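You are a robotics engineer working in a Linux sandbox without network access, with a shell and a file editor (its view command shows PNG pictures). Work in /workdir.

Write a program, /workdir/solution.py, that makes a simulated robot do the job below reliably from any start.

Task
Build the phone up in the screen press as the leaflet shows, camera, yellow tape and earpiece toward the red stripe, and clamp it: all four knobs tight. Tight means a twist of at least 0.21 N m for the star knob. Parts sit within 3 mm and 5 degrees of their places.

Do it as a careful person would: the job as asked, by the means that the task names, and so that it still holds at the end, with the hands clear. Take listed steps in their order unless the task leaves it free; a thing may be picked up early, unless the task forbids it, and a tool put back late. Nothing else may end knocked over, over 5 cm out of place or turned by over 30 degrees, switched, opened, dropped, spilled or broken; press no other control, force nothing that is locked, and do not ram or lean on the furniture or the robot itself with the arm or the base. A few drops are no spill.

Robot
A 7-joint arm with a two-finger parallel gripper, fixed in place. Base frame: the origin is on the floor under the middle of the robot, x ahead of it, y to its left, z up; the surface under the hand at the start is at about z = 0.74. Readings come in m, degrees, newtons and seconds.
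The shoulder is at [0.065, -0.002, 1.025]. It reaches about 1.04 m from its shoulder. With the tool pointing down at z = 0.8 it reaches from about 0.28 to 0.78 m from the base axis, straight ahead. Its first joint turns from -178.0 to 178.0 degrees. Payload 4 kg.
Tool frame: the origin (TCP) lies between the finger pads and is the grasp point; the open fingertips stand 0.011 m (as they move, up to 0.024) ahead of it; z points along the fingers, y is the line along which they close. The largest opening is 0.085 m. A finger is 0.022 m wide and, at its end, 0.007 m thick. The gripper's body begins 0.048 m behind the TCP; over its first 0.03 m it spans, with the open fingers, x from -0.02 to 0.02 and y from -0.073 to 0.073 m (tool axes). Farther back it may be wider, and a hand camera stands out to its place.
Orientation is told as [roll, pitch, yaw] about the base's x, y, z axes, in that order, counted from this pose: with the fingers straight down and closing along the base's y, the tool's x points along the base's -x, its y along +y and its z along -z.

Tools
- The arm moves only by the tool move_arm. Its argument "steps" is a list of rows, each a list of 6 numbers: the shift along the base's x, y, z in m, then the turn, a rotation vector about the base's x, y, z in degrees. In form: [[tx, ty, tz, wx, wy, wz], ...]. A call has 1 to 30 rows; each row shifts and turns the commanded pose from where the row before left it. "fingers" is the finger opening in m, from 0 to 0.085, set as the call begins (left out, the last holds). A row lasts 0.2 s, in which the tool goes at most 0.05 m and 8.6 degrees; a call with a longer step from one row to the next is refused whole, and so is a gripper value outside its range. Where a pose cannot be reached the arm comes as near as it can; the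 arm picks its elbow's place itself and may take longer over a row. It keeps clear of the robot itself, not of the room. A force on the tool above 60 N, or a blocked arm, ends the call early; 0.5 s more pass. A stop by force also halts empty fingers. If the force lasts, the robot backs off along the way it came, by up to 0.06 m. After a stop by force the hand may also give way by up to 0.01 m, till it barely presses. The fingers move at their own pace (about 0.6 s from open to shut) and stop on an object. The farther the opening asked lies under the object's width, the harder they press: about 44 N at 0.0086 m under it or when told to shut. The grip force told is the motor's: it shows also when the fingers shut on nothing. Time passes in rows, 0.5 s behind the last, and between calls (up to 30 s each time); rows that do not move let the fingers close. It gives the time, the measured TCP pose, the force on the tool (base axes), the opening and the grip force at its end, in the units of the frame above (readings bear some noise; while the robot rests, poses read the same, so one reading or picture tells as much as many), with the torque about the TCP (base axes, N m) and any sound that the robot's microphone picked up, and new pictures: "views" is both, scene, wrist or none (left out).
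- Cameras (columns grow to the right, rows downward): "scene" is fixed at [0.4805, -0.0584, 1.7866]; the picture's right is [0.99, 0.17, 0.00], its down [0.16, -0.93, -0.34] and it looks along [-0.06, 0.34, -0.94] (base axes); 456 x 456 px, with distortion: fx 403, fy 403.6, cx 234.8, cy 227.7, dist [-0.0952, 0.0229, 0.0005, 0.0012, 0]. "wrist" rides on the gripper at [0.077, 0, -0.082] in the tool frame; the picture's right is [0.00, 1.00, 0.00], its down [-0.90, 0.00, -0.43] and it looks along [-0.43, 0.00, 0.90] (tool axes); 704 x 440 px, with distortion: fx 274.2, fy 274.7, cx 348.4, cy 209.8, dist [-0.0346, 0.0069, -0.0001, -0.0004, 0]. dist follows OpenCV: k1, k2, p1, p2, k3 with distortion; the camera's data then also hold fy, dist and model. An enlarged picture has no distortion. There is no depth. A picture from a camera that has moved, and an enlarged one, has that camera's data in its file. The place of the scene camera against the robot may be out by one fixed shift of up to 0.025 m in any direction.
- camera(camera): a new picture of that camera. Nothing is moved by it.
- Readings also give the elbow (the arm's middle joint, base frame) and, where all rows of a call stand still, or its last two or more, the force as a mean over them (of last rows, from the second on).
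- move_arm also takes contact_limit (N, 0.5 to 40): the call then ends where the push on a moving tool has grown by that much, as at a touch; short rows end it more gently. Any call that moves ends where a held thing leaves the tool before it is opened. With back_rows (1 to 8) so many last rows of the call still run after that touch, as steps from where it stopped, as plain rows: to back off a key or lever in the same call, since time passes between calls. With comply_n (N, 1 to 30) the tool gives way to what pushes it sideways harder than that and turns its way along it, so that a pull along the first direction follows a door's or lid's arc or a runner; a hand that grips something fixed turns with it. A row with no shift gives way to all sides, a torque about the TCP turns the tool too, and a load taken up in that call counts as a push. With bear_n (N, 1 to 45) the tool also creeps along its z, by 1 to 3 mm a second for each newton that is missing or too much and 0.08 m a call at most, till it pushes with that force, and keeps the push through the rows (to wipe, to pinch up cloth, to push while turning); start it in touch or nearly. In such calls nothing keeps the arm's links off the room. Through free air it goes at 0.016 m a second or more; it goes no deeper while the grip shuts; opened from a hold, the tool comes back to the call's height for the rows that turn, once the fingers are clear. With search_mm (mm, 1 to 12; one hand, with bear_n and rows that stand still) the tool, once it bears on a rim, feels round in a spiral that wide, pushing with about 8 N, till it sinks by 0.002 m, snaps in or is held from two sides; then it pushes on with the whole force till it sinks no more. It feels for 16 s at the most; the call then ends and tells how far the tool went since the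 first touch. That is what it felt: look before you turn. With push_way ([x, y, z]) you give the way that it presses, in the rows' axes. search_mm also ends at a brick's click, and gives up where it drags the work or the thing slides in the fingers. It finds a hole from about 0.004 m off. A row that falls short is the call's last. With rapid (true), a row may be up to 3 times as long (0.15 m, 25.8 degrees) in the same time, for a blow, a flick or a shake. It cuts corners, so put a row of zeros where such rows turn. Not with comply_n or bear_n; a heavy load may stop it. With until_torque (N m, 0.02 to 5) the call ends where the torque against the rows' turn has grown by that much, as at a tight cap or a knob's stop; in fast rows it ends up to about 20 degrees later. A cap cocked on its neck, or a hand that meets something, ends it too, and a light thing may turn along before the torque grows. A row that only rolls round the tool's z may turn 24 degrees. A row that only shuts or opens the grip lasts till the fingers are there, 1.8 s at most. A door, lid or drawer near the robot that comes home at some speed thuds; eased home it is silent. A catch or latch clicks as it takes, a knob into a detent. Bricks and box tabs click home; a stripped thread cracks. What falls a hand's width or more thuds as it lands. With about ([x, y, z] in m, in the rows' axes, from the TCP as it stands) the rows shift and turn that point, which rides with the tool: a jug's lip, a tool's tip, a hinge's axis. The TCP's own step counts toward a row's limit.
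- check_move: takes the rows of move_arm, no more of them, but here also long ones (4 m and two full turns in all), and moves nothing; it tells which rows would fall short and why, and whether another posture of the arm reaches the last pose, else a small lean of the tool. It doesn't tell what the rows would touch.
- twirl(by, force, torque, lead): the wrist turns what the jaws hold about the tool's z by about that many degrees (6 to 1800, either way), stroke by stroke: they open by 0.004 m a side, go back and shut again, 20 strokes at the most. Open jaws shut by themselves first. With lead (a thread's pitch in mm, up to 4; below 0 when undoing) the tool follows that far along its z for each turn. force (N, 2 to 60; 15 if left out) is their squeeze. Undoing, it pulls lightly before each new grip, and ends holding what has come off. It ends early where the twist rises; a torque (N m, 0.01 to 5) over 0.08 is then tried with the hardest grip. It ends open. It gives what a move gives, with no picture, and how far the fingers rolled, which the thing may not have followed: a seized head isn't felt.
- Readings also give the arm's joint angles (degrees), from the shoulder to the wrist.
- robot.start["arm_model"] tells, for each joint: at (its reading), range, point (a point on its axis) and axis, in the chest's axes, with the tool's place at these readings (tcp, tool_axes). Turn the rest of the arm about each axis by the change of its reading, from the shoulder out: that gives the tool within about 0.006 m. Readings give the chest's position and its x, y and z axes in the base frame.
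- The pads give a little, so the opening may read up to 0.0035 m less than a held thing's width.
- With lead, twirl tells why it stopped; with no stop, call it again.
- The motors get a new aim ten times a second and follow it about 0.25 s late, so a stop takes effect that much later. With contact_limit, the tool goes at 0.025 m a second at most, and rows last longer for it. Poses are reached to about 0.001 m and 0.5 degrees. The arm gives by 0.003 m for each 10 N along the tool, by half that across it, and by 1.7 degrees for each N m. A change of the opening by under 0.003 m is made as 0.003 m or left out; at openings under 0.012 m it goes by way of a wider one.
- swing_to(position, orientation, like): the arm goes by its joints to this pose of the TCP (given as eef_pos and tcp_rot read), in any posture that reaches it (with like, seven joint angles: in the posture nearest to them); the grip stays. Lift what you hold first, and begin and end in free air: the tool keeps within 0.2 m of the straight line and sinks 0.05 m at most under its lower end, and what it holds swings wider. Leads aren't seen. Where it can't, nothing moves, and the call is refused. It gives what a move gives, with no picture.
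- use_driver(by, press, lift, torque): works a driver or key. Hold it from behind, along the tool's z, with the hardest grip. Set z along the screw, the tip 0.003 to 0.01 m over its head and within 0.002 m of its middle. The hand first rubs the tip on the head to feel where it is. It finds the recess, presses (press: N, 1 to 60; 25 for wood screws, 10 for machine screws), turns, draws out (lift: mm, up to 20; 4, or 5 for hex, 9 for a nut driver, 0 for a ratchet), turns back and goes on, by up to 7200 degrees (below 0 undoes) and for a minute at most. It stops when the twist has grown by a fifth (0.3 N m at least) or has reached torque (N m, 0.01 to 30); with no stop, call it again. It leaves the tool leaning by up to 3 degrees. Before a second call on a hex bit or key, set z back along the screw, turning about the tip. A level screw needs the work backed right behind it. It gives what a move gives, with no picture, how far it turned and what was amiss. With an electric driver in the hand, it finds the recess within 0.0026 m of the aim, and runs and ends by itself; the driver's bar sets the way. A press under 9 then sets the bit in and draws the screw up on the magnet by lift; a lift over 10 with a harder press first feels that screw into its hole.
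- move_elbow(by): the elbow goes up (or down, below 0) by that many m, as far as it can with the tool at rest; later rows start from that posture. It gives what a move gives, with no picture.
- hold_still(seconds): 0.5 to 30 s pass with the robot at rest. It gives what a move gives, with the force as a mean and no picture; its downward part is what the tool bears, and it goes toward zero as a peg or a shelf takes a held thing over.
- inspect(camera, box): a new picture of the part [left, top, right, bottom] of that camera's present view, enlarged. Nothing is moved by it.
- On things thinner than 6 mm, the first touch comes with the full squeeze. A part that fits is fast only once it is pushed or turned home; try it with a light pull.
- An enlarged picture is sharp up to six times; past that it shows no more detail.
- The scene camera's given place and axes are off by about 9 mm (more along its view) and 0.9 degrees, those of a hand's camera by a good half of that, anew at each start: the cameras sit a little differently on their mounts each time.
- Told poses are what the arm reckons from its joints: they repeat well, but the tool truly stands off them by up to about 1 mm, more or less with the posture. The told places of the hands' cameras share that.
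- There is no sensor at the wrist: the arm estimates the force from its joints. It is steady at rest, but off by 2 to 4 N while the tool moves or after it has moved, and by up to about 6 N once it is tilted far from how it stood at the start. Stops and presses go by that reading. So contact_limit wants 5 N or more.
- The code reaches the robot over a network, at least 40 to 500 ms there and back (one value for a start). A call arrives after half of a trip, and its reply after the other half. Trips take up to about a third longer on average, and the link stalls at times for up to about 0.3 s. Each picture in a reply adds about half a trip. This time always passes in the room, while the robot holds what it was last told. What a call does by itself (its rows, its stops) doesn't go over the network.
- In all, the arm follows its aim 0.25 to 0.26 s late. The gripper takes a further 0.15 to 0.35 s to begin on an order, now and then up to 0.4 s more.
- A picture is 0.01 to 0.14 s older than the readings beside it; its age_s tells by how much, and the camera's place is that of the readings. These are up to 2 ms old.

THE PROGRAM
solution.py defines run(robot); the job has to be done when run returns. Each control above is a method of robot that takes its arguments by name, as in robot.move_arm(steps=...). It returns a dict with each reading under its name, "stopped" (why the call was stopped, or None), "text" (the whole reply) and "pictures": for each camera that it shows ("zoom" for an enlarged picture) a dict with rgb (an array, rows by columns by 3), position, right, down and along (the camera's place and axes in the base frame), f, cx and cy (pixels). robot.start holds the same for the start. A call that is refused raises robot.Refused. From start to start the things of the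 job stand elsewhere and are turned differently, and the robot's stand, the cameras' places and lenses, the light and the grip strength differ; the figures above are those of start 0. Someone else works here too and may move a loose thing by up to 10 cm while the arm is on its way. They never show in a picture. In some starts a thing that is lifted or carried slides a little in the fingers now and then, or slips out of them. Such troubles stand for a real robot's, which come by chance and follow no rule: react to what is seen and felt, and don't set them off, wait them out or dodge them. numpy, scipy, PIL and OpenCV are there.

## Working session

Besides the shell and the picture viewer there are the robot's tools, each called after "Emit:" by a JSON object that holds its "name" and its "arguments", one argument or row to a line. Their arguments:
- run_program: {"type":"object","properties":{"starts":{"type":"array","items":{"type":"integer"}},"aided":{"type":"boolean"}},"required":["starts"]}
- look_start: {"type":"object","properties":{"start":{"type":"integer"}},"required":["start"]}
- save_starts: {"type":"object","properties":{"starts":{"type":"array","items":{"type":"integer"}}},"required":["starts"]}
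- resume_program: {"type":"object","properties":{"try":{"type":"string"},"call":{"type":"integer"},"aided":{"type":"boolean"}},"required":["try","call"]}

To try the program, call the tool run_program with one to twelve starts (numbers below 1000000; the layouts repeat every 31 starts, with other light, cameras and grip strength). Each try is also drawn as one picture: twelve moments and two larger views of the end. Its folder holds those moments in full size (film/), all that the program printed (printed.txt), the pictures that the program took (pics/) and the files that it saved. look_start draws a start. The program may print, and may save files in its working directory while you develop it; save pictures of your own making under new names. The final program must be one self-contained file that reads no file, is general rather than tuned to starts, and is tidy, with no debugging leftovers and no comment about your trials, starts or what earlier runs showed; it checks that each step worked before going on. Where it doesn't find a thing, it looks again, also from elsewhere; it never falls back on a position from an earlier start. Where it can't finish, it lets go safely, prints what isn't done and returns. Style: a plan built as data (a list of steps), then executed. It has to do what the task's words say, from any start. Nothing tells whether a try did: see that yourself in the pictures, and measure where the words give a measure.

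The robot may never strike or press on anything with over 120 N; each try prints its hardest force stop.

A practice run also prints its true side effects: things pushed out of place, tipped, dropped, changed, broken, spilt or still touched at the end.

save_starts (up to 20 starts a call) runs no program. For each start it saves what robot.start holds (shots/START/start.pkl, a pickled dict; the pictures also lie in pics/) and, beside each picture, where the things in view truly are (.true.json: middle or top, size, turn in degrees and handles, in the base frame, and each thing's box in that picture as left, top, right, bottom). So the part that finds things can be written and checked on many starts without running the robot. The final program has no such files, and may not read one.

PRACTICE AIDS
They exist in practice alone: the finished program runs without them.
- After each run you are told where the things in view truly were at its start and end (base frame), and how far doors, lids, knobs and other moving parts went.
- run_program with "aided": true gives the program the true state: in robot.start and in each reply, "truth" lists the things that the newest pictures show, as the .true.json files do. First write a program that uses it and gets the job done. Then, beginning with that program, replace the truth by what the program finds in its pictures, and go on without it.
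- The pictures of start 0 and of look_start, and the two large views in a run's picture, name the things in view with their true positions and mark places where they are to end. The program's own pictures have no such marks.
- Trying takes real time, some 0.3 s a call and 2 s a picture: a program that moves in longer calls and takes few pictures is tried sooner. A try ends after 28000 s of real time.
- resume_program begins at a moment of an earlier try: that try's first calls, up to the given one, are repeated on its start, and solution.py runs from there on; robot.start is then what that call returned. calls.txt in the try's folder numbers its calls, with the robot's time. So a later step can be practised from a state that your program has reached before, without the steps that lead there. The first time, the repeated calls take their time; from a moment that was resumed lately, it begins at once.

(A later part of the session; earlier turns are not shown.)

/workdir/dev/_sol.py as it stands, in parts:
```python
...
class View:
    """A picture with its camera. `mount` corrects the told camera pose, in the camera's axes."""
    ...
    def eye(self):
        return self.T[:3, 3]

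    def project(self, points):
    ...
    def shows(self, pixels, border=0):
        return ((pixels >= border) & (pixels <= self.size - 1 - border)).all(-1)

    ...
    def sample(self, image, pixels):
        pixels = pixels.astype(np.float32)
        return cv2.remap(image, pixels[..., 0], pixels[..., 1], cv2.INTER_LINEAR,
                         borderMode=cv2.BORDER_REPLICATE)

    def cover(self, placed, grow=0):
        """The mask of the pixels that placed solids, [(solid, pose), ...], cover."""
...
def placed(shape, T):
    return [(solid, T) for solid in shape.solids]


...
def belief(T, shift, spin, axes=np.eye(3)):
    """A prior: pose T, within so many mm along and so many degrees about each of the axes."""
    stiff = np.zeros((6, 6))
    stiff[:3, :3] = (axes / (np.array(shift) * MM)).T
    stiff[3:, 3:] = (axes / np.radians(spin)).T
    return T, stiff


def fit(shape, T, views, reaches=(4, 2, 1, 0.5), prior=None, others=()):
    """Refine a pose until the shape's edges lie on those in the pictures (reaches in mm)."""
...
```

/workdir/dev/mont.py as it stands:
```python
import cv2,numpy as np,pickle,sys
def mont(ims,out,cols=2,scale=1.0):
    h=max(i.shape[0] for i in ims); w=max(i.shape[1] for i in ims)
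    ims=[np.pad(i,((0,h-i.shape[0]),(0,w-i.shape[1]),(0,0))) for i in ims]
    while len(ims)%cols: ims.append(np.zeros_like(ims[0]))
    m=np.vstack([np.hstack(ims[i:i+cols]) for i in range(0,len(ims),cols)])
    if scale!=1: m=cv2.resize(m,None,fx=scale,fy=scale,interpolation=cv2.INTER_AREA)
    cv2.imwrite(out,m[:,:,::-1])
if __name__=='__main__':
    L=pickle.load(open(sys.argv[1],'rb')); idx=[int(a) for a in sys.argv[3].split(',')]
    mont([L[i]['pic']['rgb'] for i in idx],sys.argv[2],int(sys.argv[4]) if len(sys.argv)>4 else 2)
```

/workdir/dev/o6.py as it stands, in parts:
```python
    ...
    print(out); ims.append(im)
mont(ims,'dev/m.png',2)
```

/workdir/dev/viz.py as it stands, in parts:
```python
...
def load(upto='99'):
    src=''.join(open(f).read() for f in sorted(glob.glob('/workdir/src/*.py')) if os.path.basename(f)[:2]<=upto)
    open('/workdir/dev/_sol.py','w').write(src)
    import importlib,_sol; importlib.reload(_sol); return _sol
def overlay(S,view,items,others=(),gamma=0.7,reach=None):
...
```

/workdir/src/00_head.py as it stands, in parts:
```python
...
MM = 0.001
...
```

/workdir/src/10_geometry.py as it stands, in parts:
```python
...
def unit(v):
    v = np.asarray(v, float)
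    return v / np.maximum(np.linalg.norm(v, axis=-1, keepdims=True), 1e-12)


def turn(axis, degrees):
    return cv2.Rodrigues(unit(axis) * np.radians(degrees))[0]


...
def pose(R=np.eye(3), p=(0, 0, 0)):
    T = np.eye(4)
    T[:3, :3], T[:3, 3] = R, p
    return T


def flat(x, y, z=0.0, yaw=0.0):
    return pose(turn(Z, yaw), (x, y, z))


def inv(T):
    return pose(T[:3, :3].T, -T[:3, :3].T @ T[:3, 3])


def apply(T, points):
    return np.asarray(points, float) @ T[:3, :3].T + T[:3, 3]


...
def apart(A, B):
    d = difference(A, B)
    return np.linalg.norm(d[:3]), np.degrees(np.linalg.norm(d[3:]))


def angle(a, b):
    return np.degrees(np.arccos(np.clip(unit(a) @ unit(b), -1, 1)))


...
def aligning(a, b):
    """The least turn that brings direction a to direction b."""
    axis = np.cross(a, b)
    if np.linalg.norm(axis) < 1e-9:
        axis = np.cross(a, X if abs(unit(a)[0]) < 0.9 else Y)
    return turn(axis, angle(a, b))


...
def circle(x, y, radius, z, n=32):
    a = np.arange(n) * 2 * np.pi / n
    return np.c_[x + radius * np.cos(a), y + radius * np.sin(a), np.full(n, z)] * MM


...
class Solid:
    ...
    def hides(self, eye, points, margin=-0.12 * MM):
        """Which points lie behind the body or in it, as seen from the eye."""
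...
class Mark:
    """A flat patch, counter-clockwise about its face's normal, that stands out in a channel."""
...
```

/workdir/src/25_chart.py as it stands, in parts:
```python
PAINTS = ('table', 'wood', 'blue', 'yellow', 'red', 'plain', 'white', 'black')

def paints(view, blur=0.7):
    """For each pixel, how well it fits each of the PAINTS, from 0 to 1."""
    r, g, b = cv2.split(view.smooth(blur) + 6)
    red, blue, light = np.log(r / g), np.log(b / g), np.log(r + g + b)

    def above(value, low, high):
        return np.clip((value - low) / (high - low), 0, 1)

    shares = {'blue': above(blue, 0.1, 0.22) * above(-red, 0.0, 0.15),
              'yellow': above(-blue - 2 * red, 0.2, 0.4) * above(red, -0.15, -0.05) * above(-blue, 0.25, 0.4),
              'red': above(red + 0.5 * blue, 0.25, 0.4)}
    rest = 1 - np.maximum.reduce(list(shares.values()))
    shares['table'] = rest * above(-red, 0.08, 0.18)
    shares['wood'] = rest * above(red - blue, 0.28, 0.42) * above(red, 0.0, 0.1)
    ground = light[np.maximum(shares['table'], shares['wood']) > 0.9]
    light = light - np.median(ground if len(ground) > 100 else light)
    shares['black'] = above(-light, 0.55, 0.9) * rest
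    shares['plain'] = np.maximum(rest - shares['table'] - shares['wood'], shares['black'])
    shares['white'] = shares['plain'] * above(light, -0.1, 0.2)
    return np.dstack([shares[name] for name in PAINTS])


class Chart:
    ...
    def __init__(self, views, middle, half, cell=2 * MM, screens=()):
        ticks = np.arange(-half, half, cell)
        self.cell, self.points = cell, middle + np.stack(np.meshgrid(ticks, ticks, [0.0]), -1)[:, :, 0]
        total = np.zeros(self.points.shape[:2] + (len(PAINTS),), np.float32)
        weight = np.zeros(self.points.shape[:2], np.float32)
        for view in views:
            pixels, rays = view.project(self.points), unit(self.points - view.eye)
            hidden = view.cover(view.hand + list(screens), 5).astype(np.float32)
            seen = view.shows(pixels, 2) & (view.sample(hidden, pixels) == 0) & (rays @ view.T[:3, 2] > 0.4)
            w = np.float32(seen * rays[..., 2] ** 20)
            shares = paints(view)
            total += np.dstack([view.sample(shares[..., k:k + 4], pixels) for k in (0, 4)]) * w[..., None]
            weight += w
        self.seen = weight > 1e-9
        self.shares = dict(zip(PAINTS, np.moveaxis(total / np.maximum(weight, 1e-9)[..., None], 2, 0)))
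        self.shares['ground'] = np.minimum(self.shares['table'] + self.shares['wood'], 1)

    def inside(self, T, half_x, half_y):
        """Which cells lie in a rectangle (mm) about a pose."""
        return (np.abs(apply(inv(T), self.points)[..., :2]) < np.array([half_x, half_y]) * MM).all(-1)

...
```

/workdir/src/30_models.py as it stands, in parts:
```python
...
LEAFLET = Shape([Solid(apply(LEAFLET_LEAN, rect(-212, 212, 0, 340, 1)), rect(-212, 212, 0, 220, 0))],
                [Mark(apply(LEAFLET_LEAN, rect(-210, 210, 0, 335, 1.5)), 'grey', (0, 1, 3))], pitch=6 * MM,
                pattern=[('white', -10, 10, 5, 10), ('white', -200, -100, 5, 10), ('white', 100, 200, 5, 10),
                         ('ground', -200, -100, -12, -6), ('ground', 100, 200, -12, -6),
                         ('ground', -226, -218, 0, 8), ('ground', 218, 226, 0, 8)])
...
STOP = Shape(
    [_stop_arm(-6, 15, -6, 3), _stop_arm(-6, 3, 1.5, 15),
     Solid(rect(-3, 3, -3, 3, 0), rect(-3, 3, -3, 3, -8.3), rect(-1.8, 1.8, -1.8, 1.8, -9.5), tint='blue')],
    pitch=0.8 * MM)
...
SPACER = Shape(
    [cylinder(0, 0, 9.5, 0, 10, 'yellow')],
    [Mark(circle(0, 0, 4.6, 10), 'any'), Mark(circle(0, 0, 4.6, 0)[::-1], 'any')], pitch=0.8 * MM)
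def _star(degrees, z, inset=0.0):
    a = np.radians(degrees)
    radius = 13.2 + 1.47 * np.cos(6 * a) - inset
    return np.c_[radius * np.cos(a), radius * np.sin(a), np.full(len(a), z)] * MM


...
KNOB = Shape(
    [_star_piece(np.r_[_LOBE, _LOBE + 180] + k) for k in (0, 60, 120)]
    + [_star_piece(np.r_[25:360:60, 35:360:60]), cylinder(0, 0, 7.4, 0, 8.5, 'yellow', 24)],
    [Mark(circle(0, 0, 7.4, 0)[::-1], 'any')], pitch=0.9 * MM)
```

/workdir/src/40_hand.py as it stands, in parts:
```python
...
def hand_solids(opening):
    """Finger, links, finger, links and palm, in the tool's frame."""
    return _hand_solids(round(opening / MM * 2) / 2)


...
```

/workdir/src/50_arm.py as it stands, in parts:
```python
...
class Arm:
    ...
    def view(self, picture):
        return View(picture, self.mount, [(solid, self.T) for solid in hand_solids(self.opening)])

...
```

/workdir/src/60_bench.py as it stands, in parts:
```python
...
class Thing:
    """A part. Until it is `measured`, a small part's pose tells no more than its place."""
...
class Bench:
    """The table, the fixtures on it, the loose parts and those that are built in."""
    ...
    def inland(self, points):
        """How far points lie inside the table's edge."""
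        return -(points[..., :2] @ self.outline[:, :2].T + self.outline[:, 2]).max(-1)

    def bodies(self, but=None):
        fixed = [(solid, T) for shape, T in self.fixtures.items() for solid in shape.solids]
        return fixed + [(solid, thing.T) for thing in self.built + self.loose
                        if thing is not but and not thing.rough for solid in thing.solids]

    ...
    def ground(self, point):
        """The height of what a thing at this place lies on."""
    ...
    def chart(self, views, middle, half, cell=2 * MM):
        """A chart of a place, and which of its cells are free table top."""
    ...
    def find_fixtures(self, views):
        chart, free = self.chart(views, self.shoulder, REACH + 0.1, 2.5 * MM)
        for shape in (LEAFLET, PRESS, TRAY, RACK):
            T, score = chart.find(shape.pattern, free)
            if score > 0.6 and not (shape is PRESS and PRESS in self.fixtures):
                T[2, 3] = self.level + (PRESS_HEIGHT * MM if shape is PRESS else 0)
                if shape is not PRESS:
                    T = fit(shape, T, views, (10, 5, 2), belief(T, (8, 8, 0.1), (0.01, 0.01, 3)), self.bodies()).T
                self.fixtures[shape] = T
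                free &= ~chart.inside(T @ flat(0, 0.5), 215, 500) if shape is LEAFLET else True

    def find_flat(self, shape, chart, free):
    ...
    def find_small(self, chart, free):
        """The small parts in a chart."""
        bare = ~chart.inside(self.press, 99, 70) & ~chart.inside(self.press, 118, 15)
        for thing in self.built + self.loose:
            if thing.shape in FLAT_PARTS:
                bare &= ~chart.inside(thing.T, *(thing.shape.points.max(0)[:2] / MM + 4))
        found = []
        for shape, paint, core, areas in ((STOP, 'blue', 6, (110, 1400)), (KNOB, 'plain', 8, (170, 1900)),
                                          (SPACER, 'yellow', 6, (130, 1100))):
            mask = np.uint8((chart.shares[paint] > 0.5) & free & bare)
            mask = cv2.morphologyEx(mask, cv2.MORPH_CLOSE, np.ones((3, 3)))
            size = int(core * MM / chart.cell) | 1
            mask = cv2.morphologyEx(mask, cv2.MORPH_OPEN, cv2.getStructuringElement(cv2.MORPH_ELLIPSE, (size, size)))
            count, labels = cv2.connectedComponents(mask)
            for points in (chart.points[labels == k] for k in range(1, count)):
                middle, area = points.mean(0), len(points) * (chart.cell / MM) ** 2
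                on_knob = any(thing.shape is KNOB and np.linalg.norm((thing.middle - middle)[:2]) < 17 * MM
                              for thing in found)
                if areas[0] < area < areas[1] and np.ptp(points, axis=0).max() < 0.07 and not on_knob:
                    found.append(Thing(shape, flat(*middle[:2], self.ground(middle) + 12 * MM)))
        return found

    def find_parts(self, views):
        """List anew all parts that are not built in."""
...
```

Emit:
{"name": "run_program", "arguments": {
  "starts": [0,13]
}}

```text
start 0: the program ran to its end; ended at 347 s after 141 calls; force stops 0; side effects: none; picture: runs/012_start0/film.png
truly, at the start (base frame, m): gold phone housing middle [0.224, 0.453, 0.76], turned -53.0 degrees; blue logic board middle [0.16, 0.588, 0.758], turned -53.0 degrees; flat phone battery middle [0.248, 0.654, 0.758], turned -53.0 degrees; new phone screen middle [0.296, 0.507, 0.758], turned -53.0 degrees; orange pressure pad middle [0.368, 0.561, 0.76], turned -53.0 degrees; blue corner stop middle [0.686, 0.339, 0.751], turned 125.0 degrees; blue corner stop middle [0.725, -0.015, 0.751], turned -98.0 degrees; blue corner stop middle [0.44, 0.233, 0.746], turned -54.0 degrees; blue corner stop middle [0.728, 0.164, 0.759], turned -168.0 degrees; clamp bar middle [0.624, 0.26, 0.761], turned -45.0 degrees; clamp bar middle [0.663, 0.22, 0.761], turned -45.0 degrees; yellow spacer middle [0.537, 0.495, 0.745], turned -157.0 degrees; yellow spacer middle [0.615, 0.454, 0.745], turned -51.0 degrees; yellow spacer middle [0.54, 0.049, 0.745], turned 53.0 degrees; yellow spacer middle [0.472, 0.114, 0.745], turned 92.0 degrees; star knob middle [0.893, 0.102, 0.75], turned -105.0 degrees
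truly, at the end (base frame, m): gold phone housing middle [0.224, 0.453, 0.76], turned -53.0 degrees; new phone screen middle [0.296, 0.507, 0.758], turned -53.0 degrees; orange pressure pad middle [0.368, 0.561, 0.76], turned -53.0 degrees; blue corner stop middle [0.686, 0.339, 0.751], turned 125.0 degrees; blue corner stop middle [0.725, -0.015, 0.751], turned -98.0 degrees; blue corner stop middle [0.44, 0.233, 0.746], turned -54.0 degrees; blue corner stop middle [0.728, 0.164, 0.759], turned -168.0 degrees; clamp bar middle [0.624, 0.26, 0.761], turned -45.0 degrees; clamp bar middle [0.663, 0.22, 0.761], turned -45.0 degrees; yellow spacer middle [0.537, 0.495, 0.745], turned -157.0 degrees; yellow spacer middle [0.615, 0.454, 0.745], turned -51.0 degrees; yellow spacer middle [0.54, 0.049, 0.745], turned 53.0 degrees; yellow spacer middle [0.472, 0.114, 0.745], turned 92.0 degrees; star knob middle [0.893, 0.102, 0.75], turned -105.0 degrees; star knob middle [0.832, 0.258, 0.75], turned 61.0 degrees; star knob middle [0.589, 0.002, 0.75], turned -168.0 degrees
t 65.4 n 14 mount [  4.11  -2.11  -2.44  -2.51 -11.23   0.38] press [473.2 359.8 758.5] yaw -45.1 tilt 0.0
['HOUSING', 'BOARD', 'BATTERY', 'SCREEN', 'PAD', 'BAR', 'BAR', 'STOP', 'STOP', 'STOP', 'KNOB', 'KNOB', 'KNOB', 'KNOB', 'KNOB', 'KNOB', 'KNOB', 'KNOB', 'KNOB', 'KNOB', 'SPACER', 'SPACER', 'SPACER', 'SPACER']
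19 no place to look from
t 347.1

start 13: the program ran to its end; ended at 413 s after 158 calls; force stops 0; side effects: none; picture: runs/012_start13/film.png
truly, at the start (base frame, m): gold phone housing middle [0.253, 0.294, 0.76], turned -44.0 degrees; blue logic board middle [0.169, 0.418, 0.758], turned -44.0 degrees; flat phone battery middle [0.245, 0.497, 0.758], turned -44.0 degrees; new phone screen middle [0.316, 0.359, 0.758], turned -44.0 degrees; orange pressure pad middle [0.378, 0.423, 0.76], turned -44.0 degrees; blue corner stop middle [0.32, 0.111, 0.751], turned 6.0 degrees; blue corner stop middle [0.807, 0.027, 0.759], turned 161.0 degrees; blue corner stop middle [0.476, 0.041, 0.751], turned -43.0 degrees; blue corner stop middle [0.586, -0.134, 0.746], turned -163.0 degrees; clamp bar middle [0.624, 0.119, 0.761], turned -45.0 degrees; clamp bar middle [0.663, 0.079, 0.761], turned -45.0 degrees; yellow spacer middle [0.615, -0.052, 0.753], turned 50.0 degrees; yellow spacer middle [0.677, -0.012, 0.753], turned 140.0 degrees; yellow spacer middle [0.452, 0.07, 0.745], turned 128.0 degrees; yellow spacer middle [0.469, -0.005, 0.749], turned -78.0 degrees; star knob middle [0.525, 0.332, 0.75], turned 121.0 degrees
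truly, at the end (base frame, m): gold phone housing middle [0.253, 0.294, 0.76], turned -44.0 degrees; new phone screen middle [0.316, 0.359, 0.758], turned -44.0 degrees; orange pressure pad middle [0.378, 0.423, 0.76], turned -44.0 degrees; blue corner stop middle [0.32, 0.111, 0.751], turned 6.0 degrees; blue corner stop middle [0.807, 0.027, 0.759], turned 161.0 degrees; blue corner stop middle [0.476, 0.041, 0.751], turned -43.0 degrees; blue corner stop middle [0.586, -0.134, 0.746], turned -163.0 degrees; clamp bar middle [0.624, 0.119, 0.761], turned -45.0 degrees; clamp bar middle [0.663, 0.079, 0.761], turned -45.0 degrees; yellow spacer middle [0.615, -0.052, 0.753], turned 50.0 degrees; yellow spacer middle [0.677, -0.012, 0.753], turned 140.0 degrees; yellow spacer middle [0.452, 0.07, 0.745], turned 128.0 degrees; yellow spacer middle [0.469, -0.005, 0.749], turned -78.0 degrees; star knob middle [0.525, 0.332, 0.75], turned 121.0 degrees; star knob middle [0.6, 0.294, 0.75], turned 7.0 degrees; star knob middle [0.774, 0.172, 0.75], turned 156.0 degrees
t 84.7 n 16 mount [-3.59  5.74 -8.54 -2.54 -6.14 -0.26] press [473.2 219.3 758.2] yaw -44.7 tilt 0.0
['HOUSING', 'BOARD', 'BATTERY', 'SCREEN', 'PAD', 'BAR', 'BAR', 'STOP', 'STOP', 'STOP', 'STOP', 'KNOB', 'KNOB', 'KNOB', 'KNOB', 'KNOB', 'KNOB', 'KNOB', 'KNOB', 'KNOB', 'KNOB', 'SPACER', 'SPACER', 'SPACER', 'SPACER']
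12 no place to look from
t 412.9
```

```bash
cd /workdir && cat >> dev/viz.py <<'EOF'
def views_of(S,L,mount=None):
    return [S.View(l['pic'],l['mount'] if mount is None else mount,[(h,l['T']) for h in S.hand_solids(l['opening'])]) for l in L]
def bench_of(S,d):
    b=S.Bench(np.array([.06,0,1.025])); b.level,b.outline=d['level'],d['outline']
    b.fixtures={getattr(S,k):v for k,v in d['fixtures'].items()}
    b.loose=[S.Thing(getattr(S,k),T,m) for k,T,m in d['loose']]; b.built=[S.Thing(getattr(S,k),T,m) for k,T,m in d['built']]
    return b
def run_of(f): return pickle.load(open(f+'/log.pkl','rb')),pickle.load(open(f+'/extra.pkl','rb'))
COL=np.array([(0,140,120),(200,150,90),(0,0,255),(255,255,0),(255,0,0),(128,128,128),(127,127,127),(-128,-128,-128)],float)
def paint(S,ch): return np.ascontiguousarray(np.clip(np.dstack([ch.shares[p] for p in S.PAINTS])@COL,0,255).astype('u1')[::-1])
EOF
cat > dev/o7.py <<'EOF'
import sys,time; sys.path.insert(0,'dev')
from viz import *
S=load('69'); N={id(v):k for k,v in vars(S).items() if isinstance(v,S.Shape)}
ims=[]
for f in sys.argv[1:]:
    L,E=run_of(f); V=views_of(S,[l for l in L if l['tag']=='survey'],E['mount']); b=bench_of(S,E['bench']); b.built=[]
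    b.outline=None; b.fixtures={S.PRESS:b.press}; b.find_fixtures(V); b.find_parts(V)
    ch,free=b.chart(V,np.array([.55,.22,0]),.55); im=paint(S,ch); im[~free[::-1]]//=2
    def px(p):
        q=(p[...,:2]-ch.points[0,0,:2])/ch.cell; q[...,1]=len(im)-1-q[...,1]; return q
    for so,T in b.bodies(): cv2.polylines(im,[cv2.convexHull(np.int32(px(S.apply(T,so.points))*16))],True,(255,0,255),1,cv2.LINE_AA,4)
    for t in b.loose:
        if t.rough: cv2.circle(im,tuple(np.int32(px(t.middle))),11,{S.STOP:(0,255,255),S.KNOB:(255,255,255),S.SPACER:(255,0,0)}[t.shape],1)
    print(f,len(V),len(b.fixtures),[sum(t.shape is k for t in b.loose) for k in list(S.FLAT_PARTS)+list(S.SMALL_PARTS)])
    cv2.putText(im,f,(5,15),0,.5,(255,255,255)); ims.append(im)
mont(ims,'dev/m.png',3 if len(ims)>4 else 2)
EOF
python3 dev/o7.py runs/012_*
```

```text
runs/012_start0 7 4 [1, 1, 1, 1, 1, 2, 3, 9, 4]
runs/012_start13 9 4 [1, 1, 1, 1, 1, 2, 4, 8, 4]
```

View /workdir/dev/m.png

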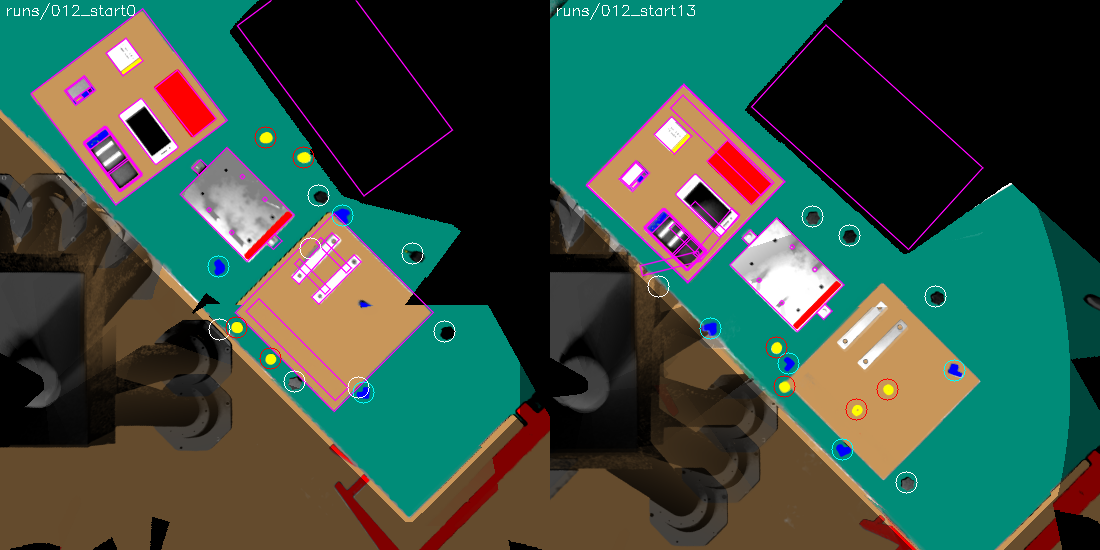

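```bash
cd /workdir && python3 - <<'EOF'
p='src/25_chart.py'; s=open(p).read()
s=s.replace("""            hidden = view.cover(view.hand + list(screens), 5).astype(np.float32)
            seen = view.shows(pixels, 2) & (view.sample(hidden, pixels) == 0) & (rays @ view.T[:3, 2] > 0.4)
""","""            hidden = view.cover(view.hand, 5).astype(np.float32)
            seen = view.shows(pixels, 2) & (view.sample(hidden, pixels) == 0) & (rays @ view.T[:3, 2] > 0.4)
            for solid, T in screens:
                seen[seen] = ~solid.hides(apply(inv(T), view.eye), apply(inv(T), self.points[seen]), 4 * MM)
""")
open(p,'w').write(s)
p='src/60_bench.py'; s=open(p).read()
s=s.replace("""                free &= ~chart.inside(T @ flat(0, 0.5), 215, 500) if shape is LEAFLET else True
""","""                taken = (T @ flat(0, 0.5), 215, 500) if shape is LEAFLET else (T, 95, 66)
                free &= ~chart.inside(*taken)
""")
s=s.replace("""(STOP, 'blue', 6, (110, 1400)), (KNOB, 'plain', 8, (170, 1900)),
                                          (SPACER, 'yellow', 6, (130, 1100))):""","""(STOP, 'blue', 6, (110, 1400)), (KNOB, 'plain', 10, (190, 1900)),
                                          (SPACER, 'yellow', 3, (130, 1100))):""")
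s=s.replace("""            mask = cv2.morphologyEx(mask, cv2.MORPH_CLOSE, np.ones((3, 3)))
""","")
s=s.replace("""                if areas[0] < area < areas[1] and np.ptp(points, axis=0).max() < 0.07 and not on_knob:
""","""                fitting = areas[0] < area < areas[1] and np.ptp(points, axis=0).max() < 0.07
                if fitting and not on_knob and self.inland(middle) > -3 * MM:
""")
open(p,'w').write(s)
EOF
python3 dev/o7.py runs/012_*
cat > dev/o8.py <<'EOF'
import sys,time; sys.path.insert(0,'dev')
from viz import *
ims=[]
for f in sys.argv[1:]:
    L,E=run_of(f)
    for k in range(40):
        Z=[l['pic']['rgb'] for l in L if l['tag']=='small%d'%k][1:]
        if len(Z)==3: ims+=[cv2.resize(z[:,131:573],(150,150),interpolation=cv2.INTER_AREA) for z in Z]
mont(ims,'dev/m2.png',12)
EOF
python3 dev/o8.py runs/012_*
```

```text
runs/012_start0 7 4 [1, 1, 1, 1, 1, 2, 4, 6, 4]
runs/012_start13 9 4 [1, 1, 1, 1, 1, 2, 4, 8, 4]
```

View /workdir/dev/m2.png

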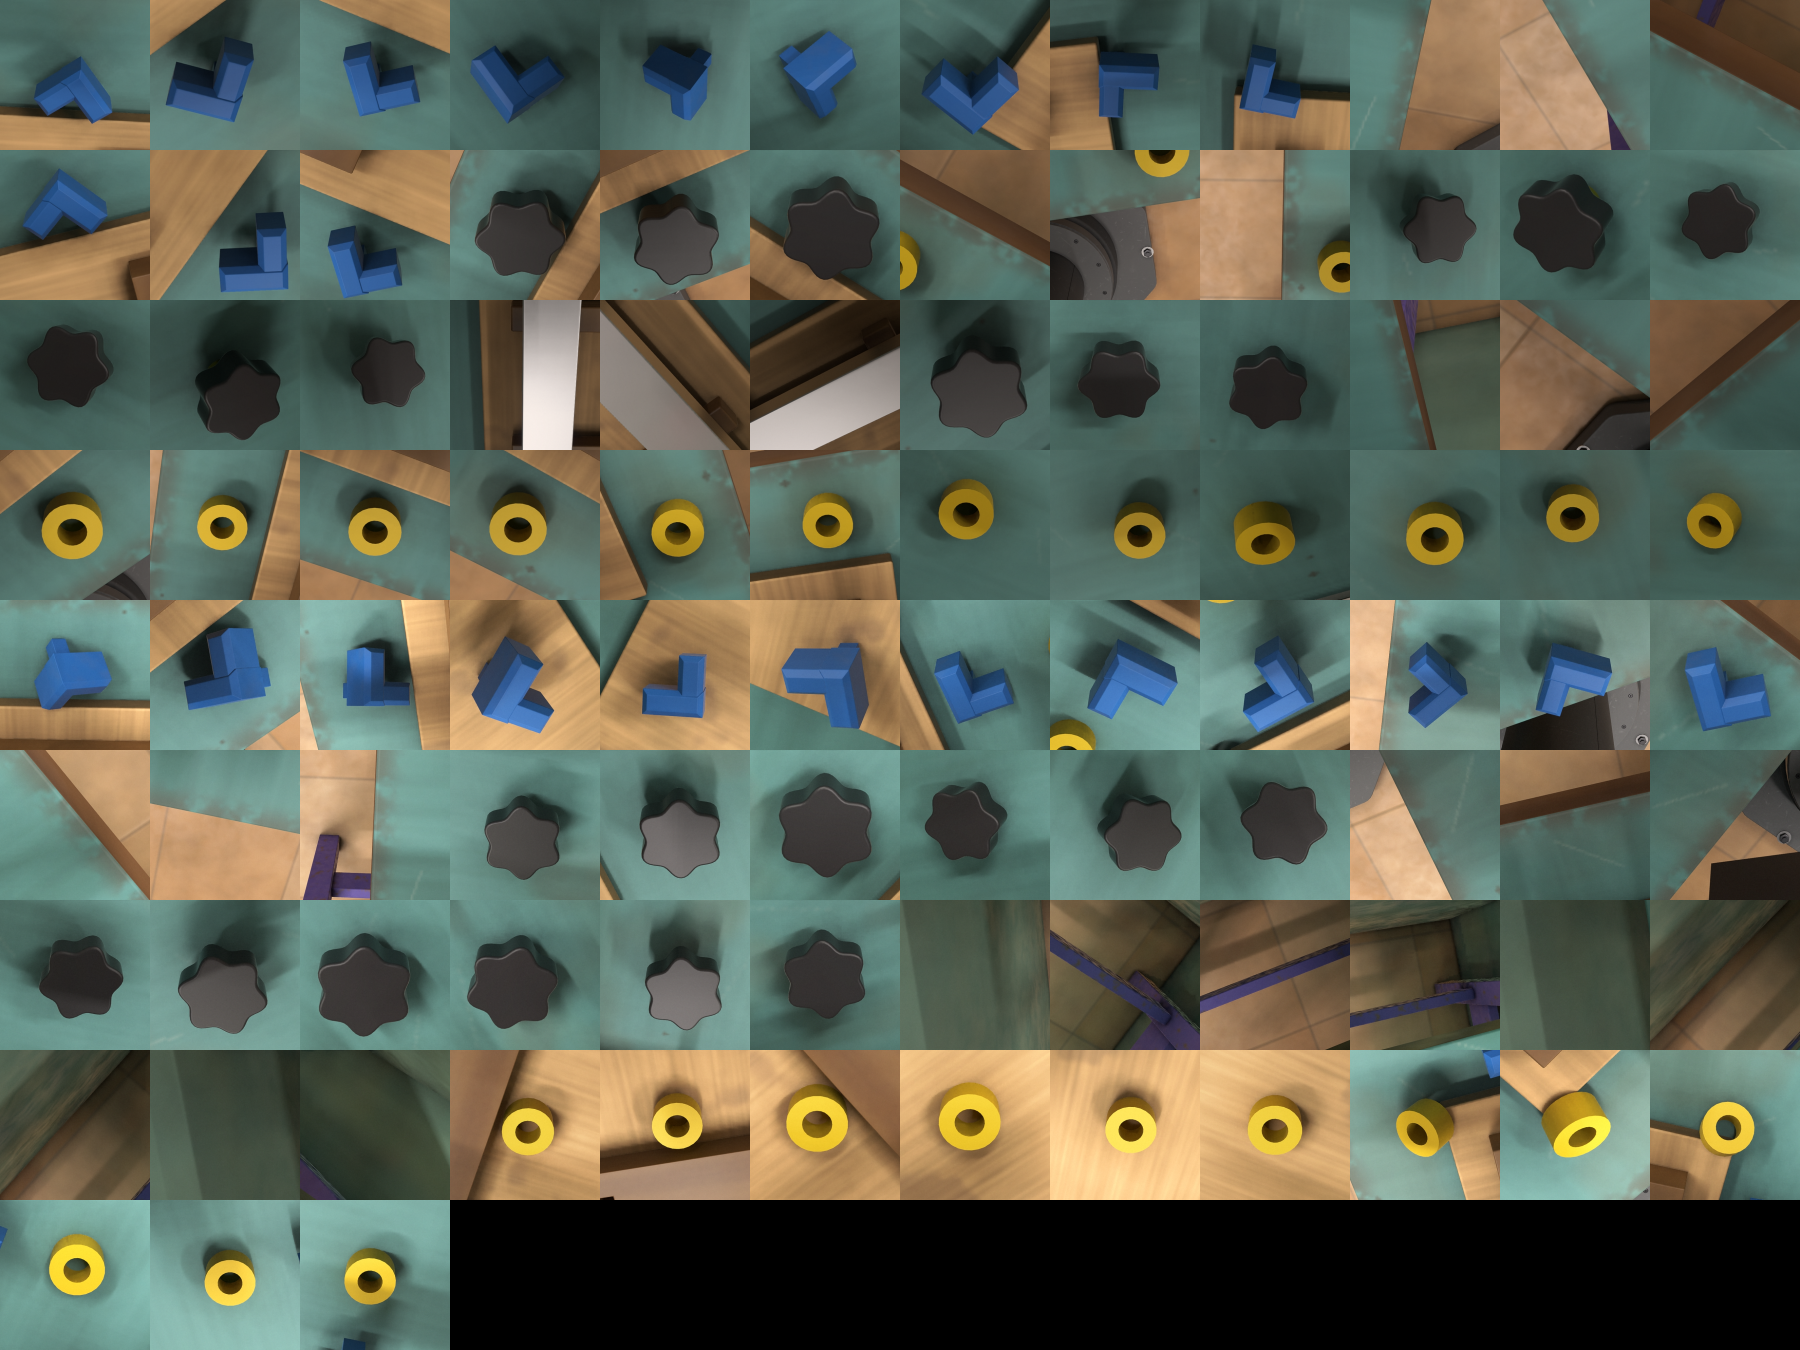

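```bash
cd /workdir && cat > src/45_recognise.py <<'EOF'
# ---------------------------------------------------------------- how a small part lies

SMALL_PAINTS = {STOP: ('blue',), KNOB: ('plain', 'yellow'), SPACER: ('yellow',)}
SPIN_STEP = {STOP: np.arange(0, 360, 12), KNOB: np.arange(0, 60, 10), SPACER: [0]}


@lru_cache(maxsize=None)
def attitudes(shape):
    """Evenly spread attitudes of a shape."""
    k = np.arange(300) + 0.5
    z, a = 1 - 2 * k / len(k), k * np.pi * (3 - np.sqrt(5))
    axes = np.vstack([Z, -Z, np.c_[np.sqrt(1 - z * z) * np.cos(a), np.sqrt(1 - z * z) * np.sin(a), z]])
    spins = np.array([turn(Z, spin) for spin in SPIN_STEP[shape]])
    return np.vstack([aligning(Z, axis) @ spins for axis in axes])


def patch(shape, view, near, others):
    """The mask of the part's paint about a place in a picture, or None."""
    shares = paints(view, 1.5)
    mask = sum(shares[..., PAINTS.index(paint)] for paint in SMALL_PAINTS[shape]) > 0.5
    scale = view.scale(near)
    mask &= ~view.cover(view.hand)
    if shape is KNOB:
        mask &= ~view.cover([(solid, T) for solid, T in others if solid.tint != 'red' and T[2, 3] > near[2] - 0.01])
    size = int(2.5 * MM * scale) | 1
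    kernel = cv2.getStructuringElement(cv2.MORPH_ELLIPSE, (size, size))
    mask = cv2.morphologyEx(cv2.morphologyEx(np.uint8(mask), cv2.MORPH_CLOSE, kernel), cv2.MORPH_OPEN, kernel)
    _, labels, stats, middles = cv2.connectedComponentsWithStats(mask)
    areas = stats[:, 4] / (scale * MM) ** 2
    off = np.linalg.norm(middles - view.project(near), axis=1) / scale
    fitting = [k for k in range(1, len(areas)) if areas[k] > 70 and off[k] < 0.022]
    return labels == min(fitting, key=lambda k: off[k]) if fitting else None


def guesses(shape, views, masks, near, count):
    """The poses whose outlines come closest to the masks, each unlike the others."""
    normals, limits = [], []
    for view, mask in zip(views, masks):
        rays = view.rays(cv2.convexHull(cv2.findNonZero(np.uint8(mask))))
        sight = unit(rays.mean(0))
        side = aligning(Z, sight) @ circle(0, 0, 1 / MM, 0, 20).T
        slopes = ((rays / (rays @ sight)[:, None]) @ side).max(0)
        normals.append(unit(side.T - slopes[:, None] * sight))
        limits.append(normals[-1] @ (view.eye - near))
    normals, limits = np.vstack(normals), np.concatenate(limits)
    turns = attitudes(shape)
    corners = np.float32(shape.points[ConvexHull(shape.points).vertices] - shape.middle)
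    gaps = limits - np.array([(np.float32(normals @ part) @ corners.T).max(2)
                              for part in np.array_split(turns, len(turns) // 302)]).reshape(len(turns), -1)
    places = gaps @ normals @ np.linalg.inv(normals.T @ normals + 0.02 * np.eye(3))
    misfit = np.abs(gaps - places @ normals.T).mean(1)
    chosen = []
    for k in np.argsort(misfit)[:400]:
        T = pose(turns[k], near + places[k] - turns[k] @ shape.middle)
        unlike = (apart(T, other)[1] if shape is STOP else angle(T[:3, 2], other[:3, 2]) for other in chosen)
        if len(chosen) < count and min(unlike, default=180) > 28:
            chosen.append(T)
    return chosen


def likeness(shape, T, views, masks, others):
    """How well a pose explains the masks and the paints in them, from 0 to 1."""
    shares = []
    for view, mask in zip(views, masks):
        cover = view.cover(placed(shape, T))
        shares.append((cover & mask).sum() / (cover | mask).sum())
        if shape is KNOB:
            star, hub = view.cover(placed(shape, T)[:-1]), view.cover(placed(shape, T)[-1:])
            hub &= True if T[:3, 2] @ (view.eye - apply(T, [0, 0, 8.5 * MM])) < 0 else ~star
            brass = mask & (paints(view, 1.5)[..., PAINTS.index('yellow')] > 0.5)
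            shares[-1] -= 0.5 * (brass ^ hub).sum() / cover.sum()
    return np.mean(shares)


def recognise(shape, views, near, others):
    """The pose of a small part from enlarged pictures of it, or None."""
    seen = [(view, patch(shape, view, near, others)) for view in views]
    seen = [(view, mask) for view, mask in seen if mask is not None]
    if len(seen) < min(2, len(views)):
        return None
    views, masks = zip(*seen)
    results = []
    for T in guesses(shape, views, masks, near, 5):
        for spin in (0, 20, 40) if shape is KNOB else (0,):
            rough = fit(shape, T @ flat(0, 0, 0, spin), views, (3, 1.5), belief(T, (6, 6, 6), (40, 40, 40)), others)
            results.append((rough.score + likeness(shape, rough.T, views, masks, others), len(results), rough.T))
    fine = [fit(shape, T, views, (1.5, 0.8, 0.4), belief(T, (4, 4, 4), (15, 15, 15)), others)
            for _, _, T in sorted(results)[-2:]]
    for result in fine:
        result.score = (result.score + likeness(shape, result.T, views, masks, others)) / 2
    return max(fine, key=lambda result: result.score)


EOF
python3 - <<'EOF'
p='src/25_chart.py'; s=open(p).read()
s=s.replace('''def paints(view, blur=0.7):''','''@lru_cache(maxsize=8)
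def paints(view, blur=0.7):''')
open(p,'w').write(s)
p='src/30_models.py'; s=open(p).read()
s=s.replace("""    [Mark(circle(0, 0, 7.4, 0)[::-1], 'any')], pitch=0.9 * MM)""","""    [Mark(circle(0, 0, 7.4, 0)[::-1], 'any'), Mark(_star(np.arange(0, 360, 4), 20, 0.3), 'any')], pitch=0.9 * MM)""")
open(p,'w').write(s)
EOF
cat > dev/o9.py <<'EOF'
import sys,time; sys.path.insert(0,'dev')
from viz import *
S=load('69'); N={id(v):k for k,v in vars(S).items() if isinstance(v,S.Shape)}
np.set_printoptions(suppress=True,precision=2,linewidth=170)
ims=[]; kinds=sys.argv[1].split(',')
for f in sys.argv[2:]:
    L,E=run_of(f); b=bench_of(S,E['bench'])
    for k,t in enumerate(b.loose):
        V=views_of(S,[l for l in L if l['tag']=='small%d'%k][1:])
        if len(V)<2 or N[id(t.shape)] not in kinds: continue
        t0=time.time(); r=S.recognise(t.shape,V[:2],t.middle,b.bodies()); dt=time.time()-t0
        if r is None: print(f[-8:],k,N[id(t.shape)],'none'); continue
        r3=S.fit(t.shape,r.T,V,(1.5,.8,.4),None,b.bodies())
        pts=S.apply(r.T,t.shape.points); low=pts[pts[:,2].argmin()]
        print(f[-8:],k,N[id(t.shape)],'%.1fs score %.2f'%(dt,r.score),S.apply(r.T,t.shape.middle)*1000,'up',r.T[2,:3],'tilt %.1f'%S.angle(r.T[:3,2],S.Z),'low %.1f'%((low[2]-b.ground(low))*1000),'3v %.2f'%r3.score,np.array(S.apart(r3.T,r.T))*[1000,1])
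        if r.score>0.3: ims+=[cv2.resize(overlay(S,v,[(t.shape,r.T)],b.bodies())[:,131:573],(220,220),interpolation=cv2.INTER_AREA) for v in V[:2]]
mont(ims,'dev/m2.png',8)
EOF
python3 dev/o9.py STOP,KNOB,SPACER runs/012_*
```

```text
2_start0 7 STOP 0.2s score 0.83 [725.08 -15.36 752.63] up [-0.01 -0.01  1.  ] tilt 1.0 low 0.7 3v 0.61 [0.29 1.03]
2_start0 8 STOP 0.2s score 0.77 [439.81 231.33 746.31] up [-0.48 -0.39  0.78] tilt 38.5 low -1.0 3v 0.73 [1.09 5.74]
2_start0 9 STOP 0.2s score 0.87 [685.57 338.6  752.  ] up [-0.01 -0.02  1.  ] tilt 1.1 low 0.0 3v 0.82 [0.09 0.52]
2_start0 10 KNOB none
2_start0 11 KNOB none
2_start0 12 KNOB 0.5s score 0.73 [589.18   1.74 751.11] up [-0.03 -0.01  1.  ] tilt 1.9 low 0.3 3v 0.54 [0.49 1.73]
2_start0 13 KNOB none
2_start0 14 KNOB 0.5s score 0.75 [892.13 102.72 750.69] up [0.02 0.03 1.  ] tilt 1.7 low -0.1 3v 0.60 [0.1  0.21]
2_start0 15 KNOB 0.5s score 0.55 [831.4  262.03 746.56] up [0.22 0.24 0.95] tilt 18.9 low -5.8 3v 0.24 [0.08 0.49]
2_start0 16 KNOB 0.5s score 0.21 [620.38 266.24 773.78] up [ 0.41 -0.87 -0.28] tilt 106.2 low 8.5 3v 0.27 [ 5.39 10.09]
2_start0 17 KNOB 0.5s score 0.73 [639.3  375.97 750.95] up [0.01 0.02 1.  ] tilt 1.3 low 0.2 3v 0.60 [0.24 0.57]
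2_start0 18 KNOB none
2_start0 20 SPACER 0.2s score 0.86 [540.12  49.1  746.21] up [ 0.01 -0.   -1.  ] tilt 179.4 low 0.6 3v 0.78 [0.52 0.88]
2_start0 21 SPACER 0.2s score 0.88 [471.43 113.73 745.81] up [-0.    0.02 -1.  ] tilt 179.1 low 0.1 3v 0.70 [0.16 1.53]
2_start0 22 SPACER 0.2s score 0.87 [613.98 454.06 746.2 ] up [-0.02 -0.    1.  ] tilt 1.2 low 0.5 3v 0.82 [0.09 2.52]
2_start0 23 SPACER 0.2s score 0.89 [536.15 494.21 746.11] up [ 0.01 -0.02 -1.  ] tilt 178.9 low 0.4 3v 0.63 [0.39 2.26]
_start13 7 STOP 0.2s score 0.89 [ 585.75 -133.44  746.56] up [-0.48 -0.48  0.73] tilt 43.2 low 0.3 3v 0.79 [0.01 0.14]
_start13 8 STOP 0.2s score 0.83 [806.33  27.79 759.62] up [0. 0. 1.] tilt 0.0 low -0.1 3v 0.80 [0.06 0.24]
_start13 9 STOP 0.2s score 0.88 [475.18  41.03 751.61] up [-0.01 -0.01  1.  ] tilt 0.6 low -0.0 3v 0.75 [0.37 1.25]
_start13 10 STOP 0.2s score 0.91 [319.92 111.38 751.93] up [0.   0.02 1.  ] tilt 1.4 low 0.1 3v 0.84 [0.32 1.58]
_start13 11 KNOB none
_start13 13 KNOB 0.5s score 0.75 [ 713.04 -199.22  750.51] up [ 0.02 -0.01  1.  ] tilt 1.3 low 0.2 3v 0.61 [0.17 0.7 ]
_start13 14 KNOB 0.5s score 0.76 [773.46 172.09 750.36] up [0.03 0.01 1.  ] tilt 1.6 low -0.0 3v 0.64 [0.26 0.86]
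_start13 15 KNOB none
_start13 16 KNOB 0.5s score 0.52 [597.26 295.49 746.8 ] up [-0.14  0.04  0.99] tilt 8.4 low -4.4 3v 0.26 [1.04 2.42]
_start13 17 KNOB 0.5s score 0.76 [524.66 332.2  751.21] up [0.01 0.01 1.  ] tilt 1.1 low 0.9 3v 0.58 [0.45 0.83]
_start13 18 KNOB 0.5s score 0.16 [-23.1  774.7  774.01] up [-0.55  0.38  0.74] tilt 42.2 low 21.5 3v 0.09 [0.18 0.6 ]
_start13 19 KNOB 0.5s score 0.08 [ 72.17 847.09 769.22] up [0.37 0.28 0.89] tilt 27.5 low 16.8 3v 0.09 [1.18 0.92]
_start13 20 KNOB 0.5s score 0.07 [114.51 893.02 766.47] up [-0.02 -0.67  0.74] tilt 42.0 low 13.9 3v 0.04 [0.31 1.01]
_start13 21 SPACER 0.2s score 0.89 [614.72 -52.06 753.8 ] up [ 0.   -0.02 -1.  ] tilt 179.0 low 0.4 3v 0.87 [0.22 3.02]
_start13 22 SPACER 0.2s score 0.96 [676.19 -11.81 753.48] up [ 0.01  0.01 -1.  ] tilt 179.3 low 0.2 3v 0.91 [0.06 1.62]
_start13 23 SPACER 0.2s score 0.98 [468.47  -4.63 749.98] up [-0.22 -0.54 -0.81] tilt 144.3 low 0.2 3v 0.93 [0.04 0.95]
_start13 24 SPACER 0.2s score 0.98 [451.62  70.68 745.42] up [-0.  0.  1.] tilt 0.1 low 0.2 3v 0.86 [0.12 0.36]
```

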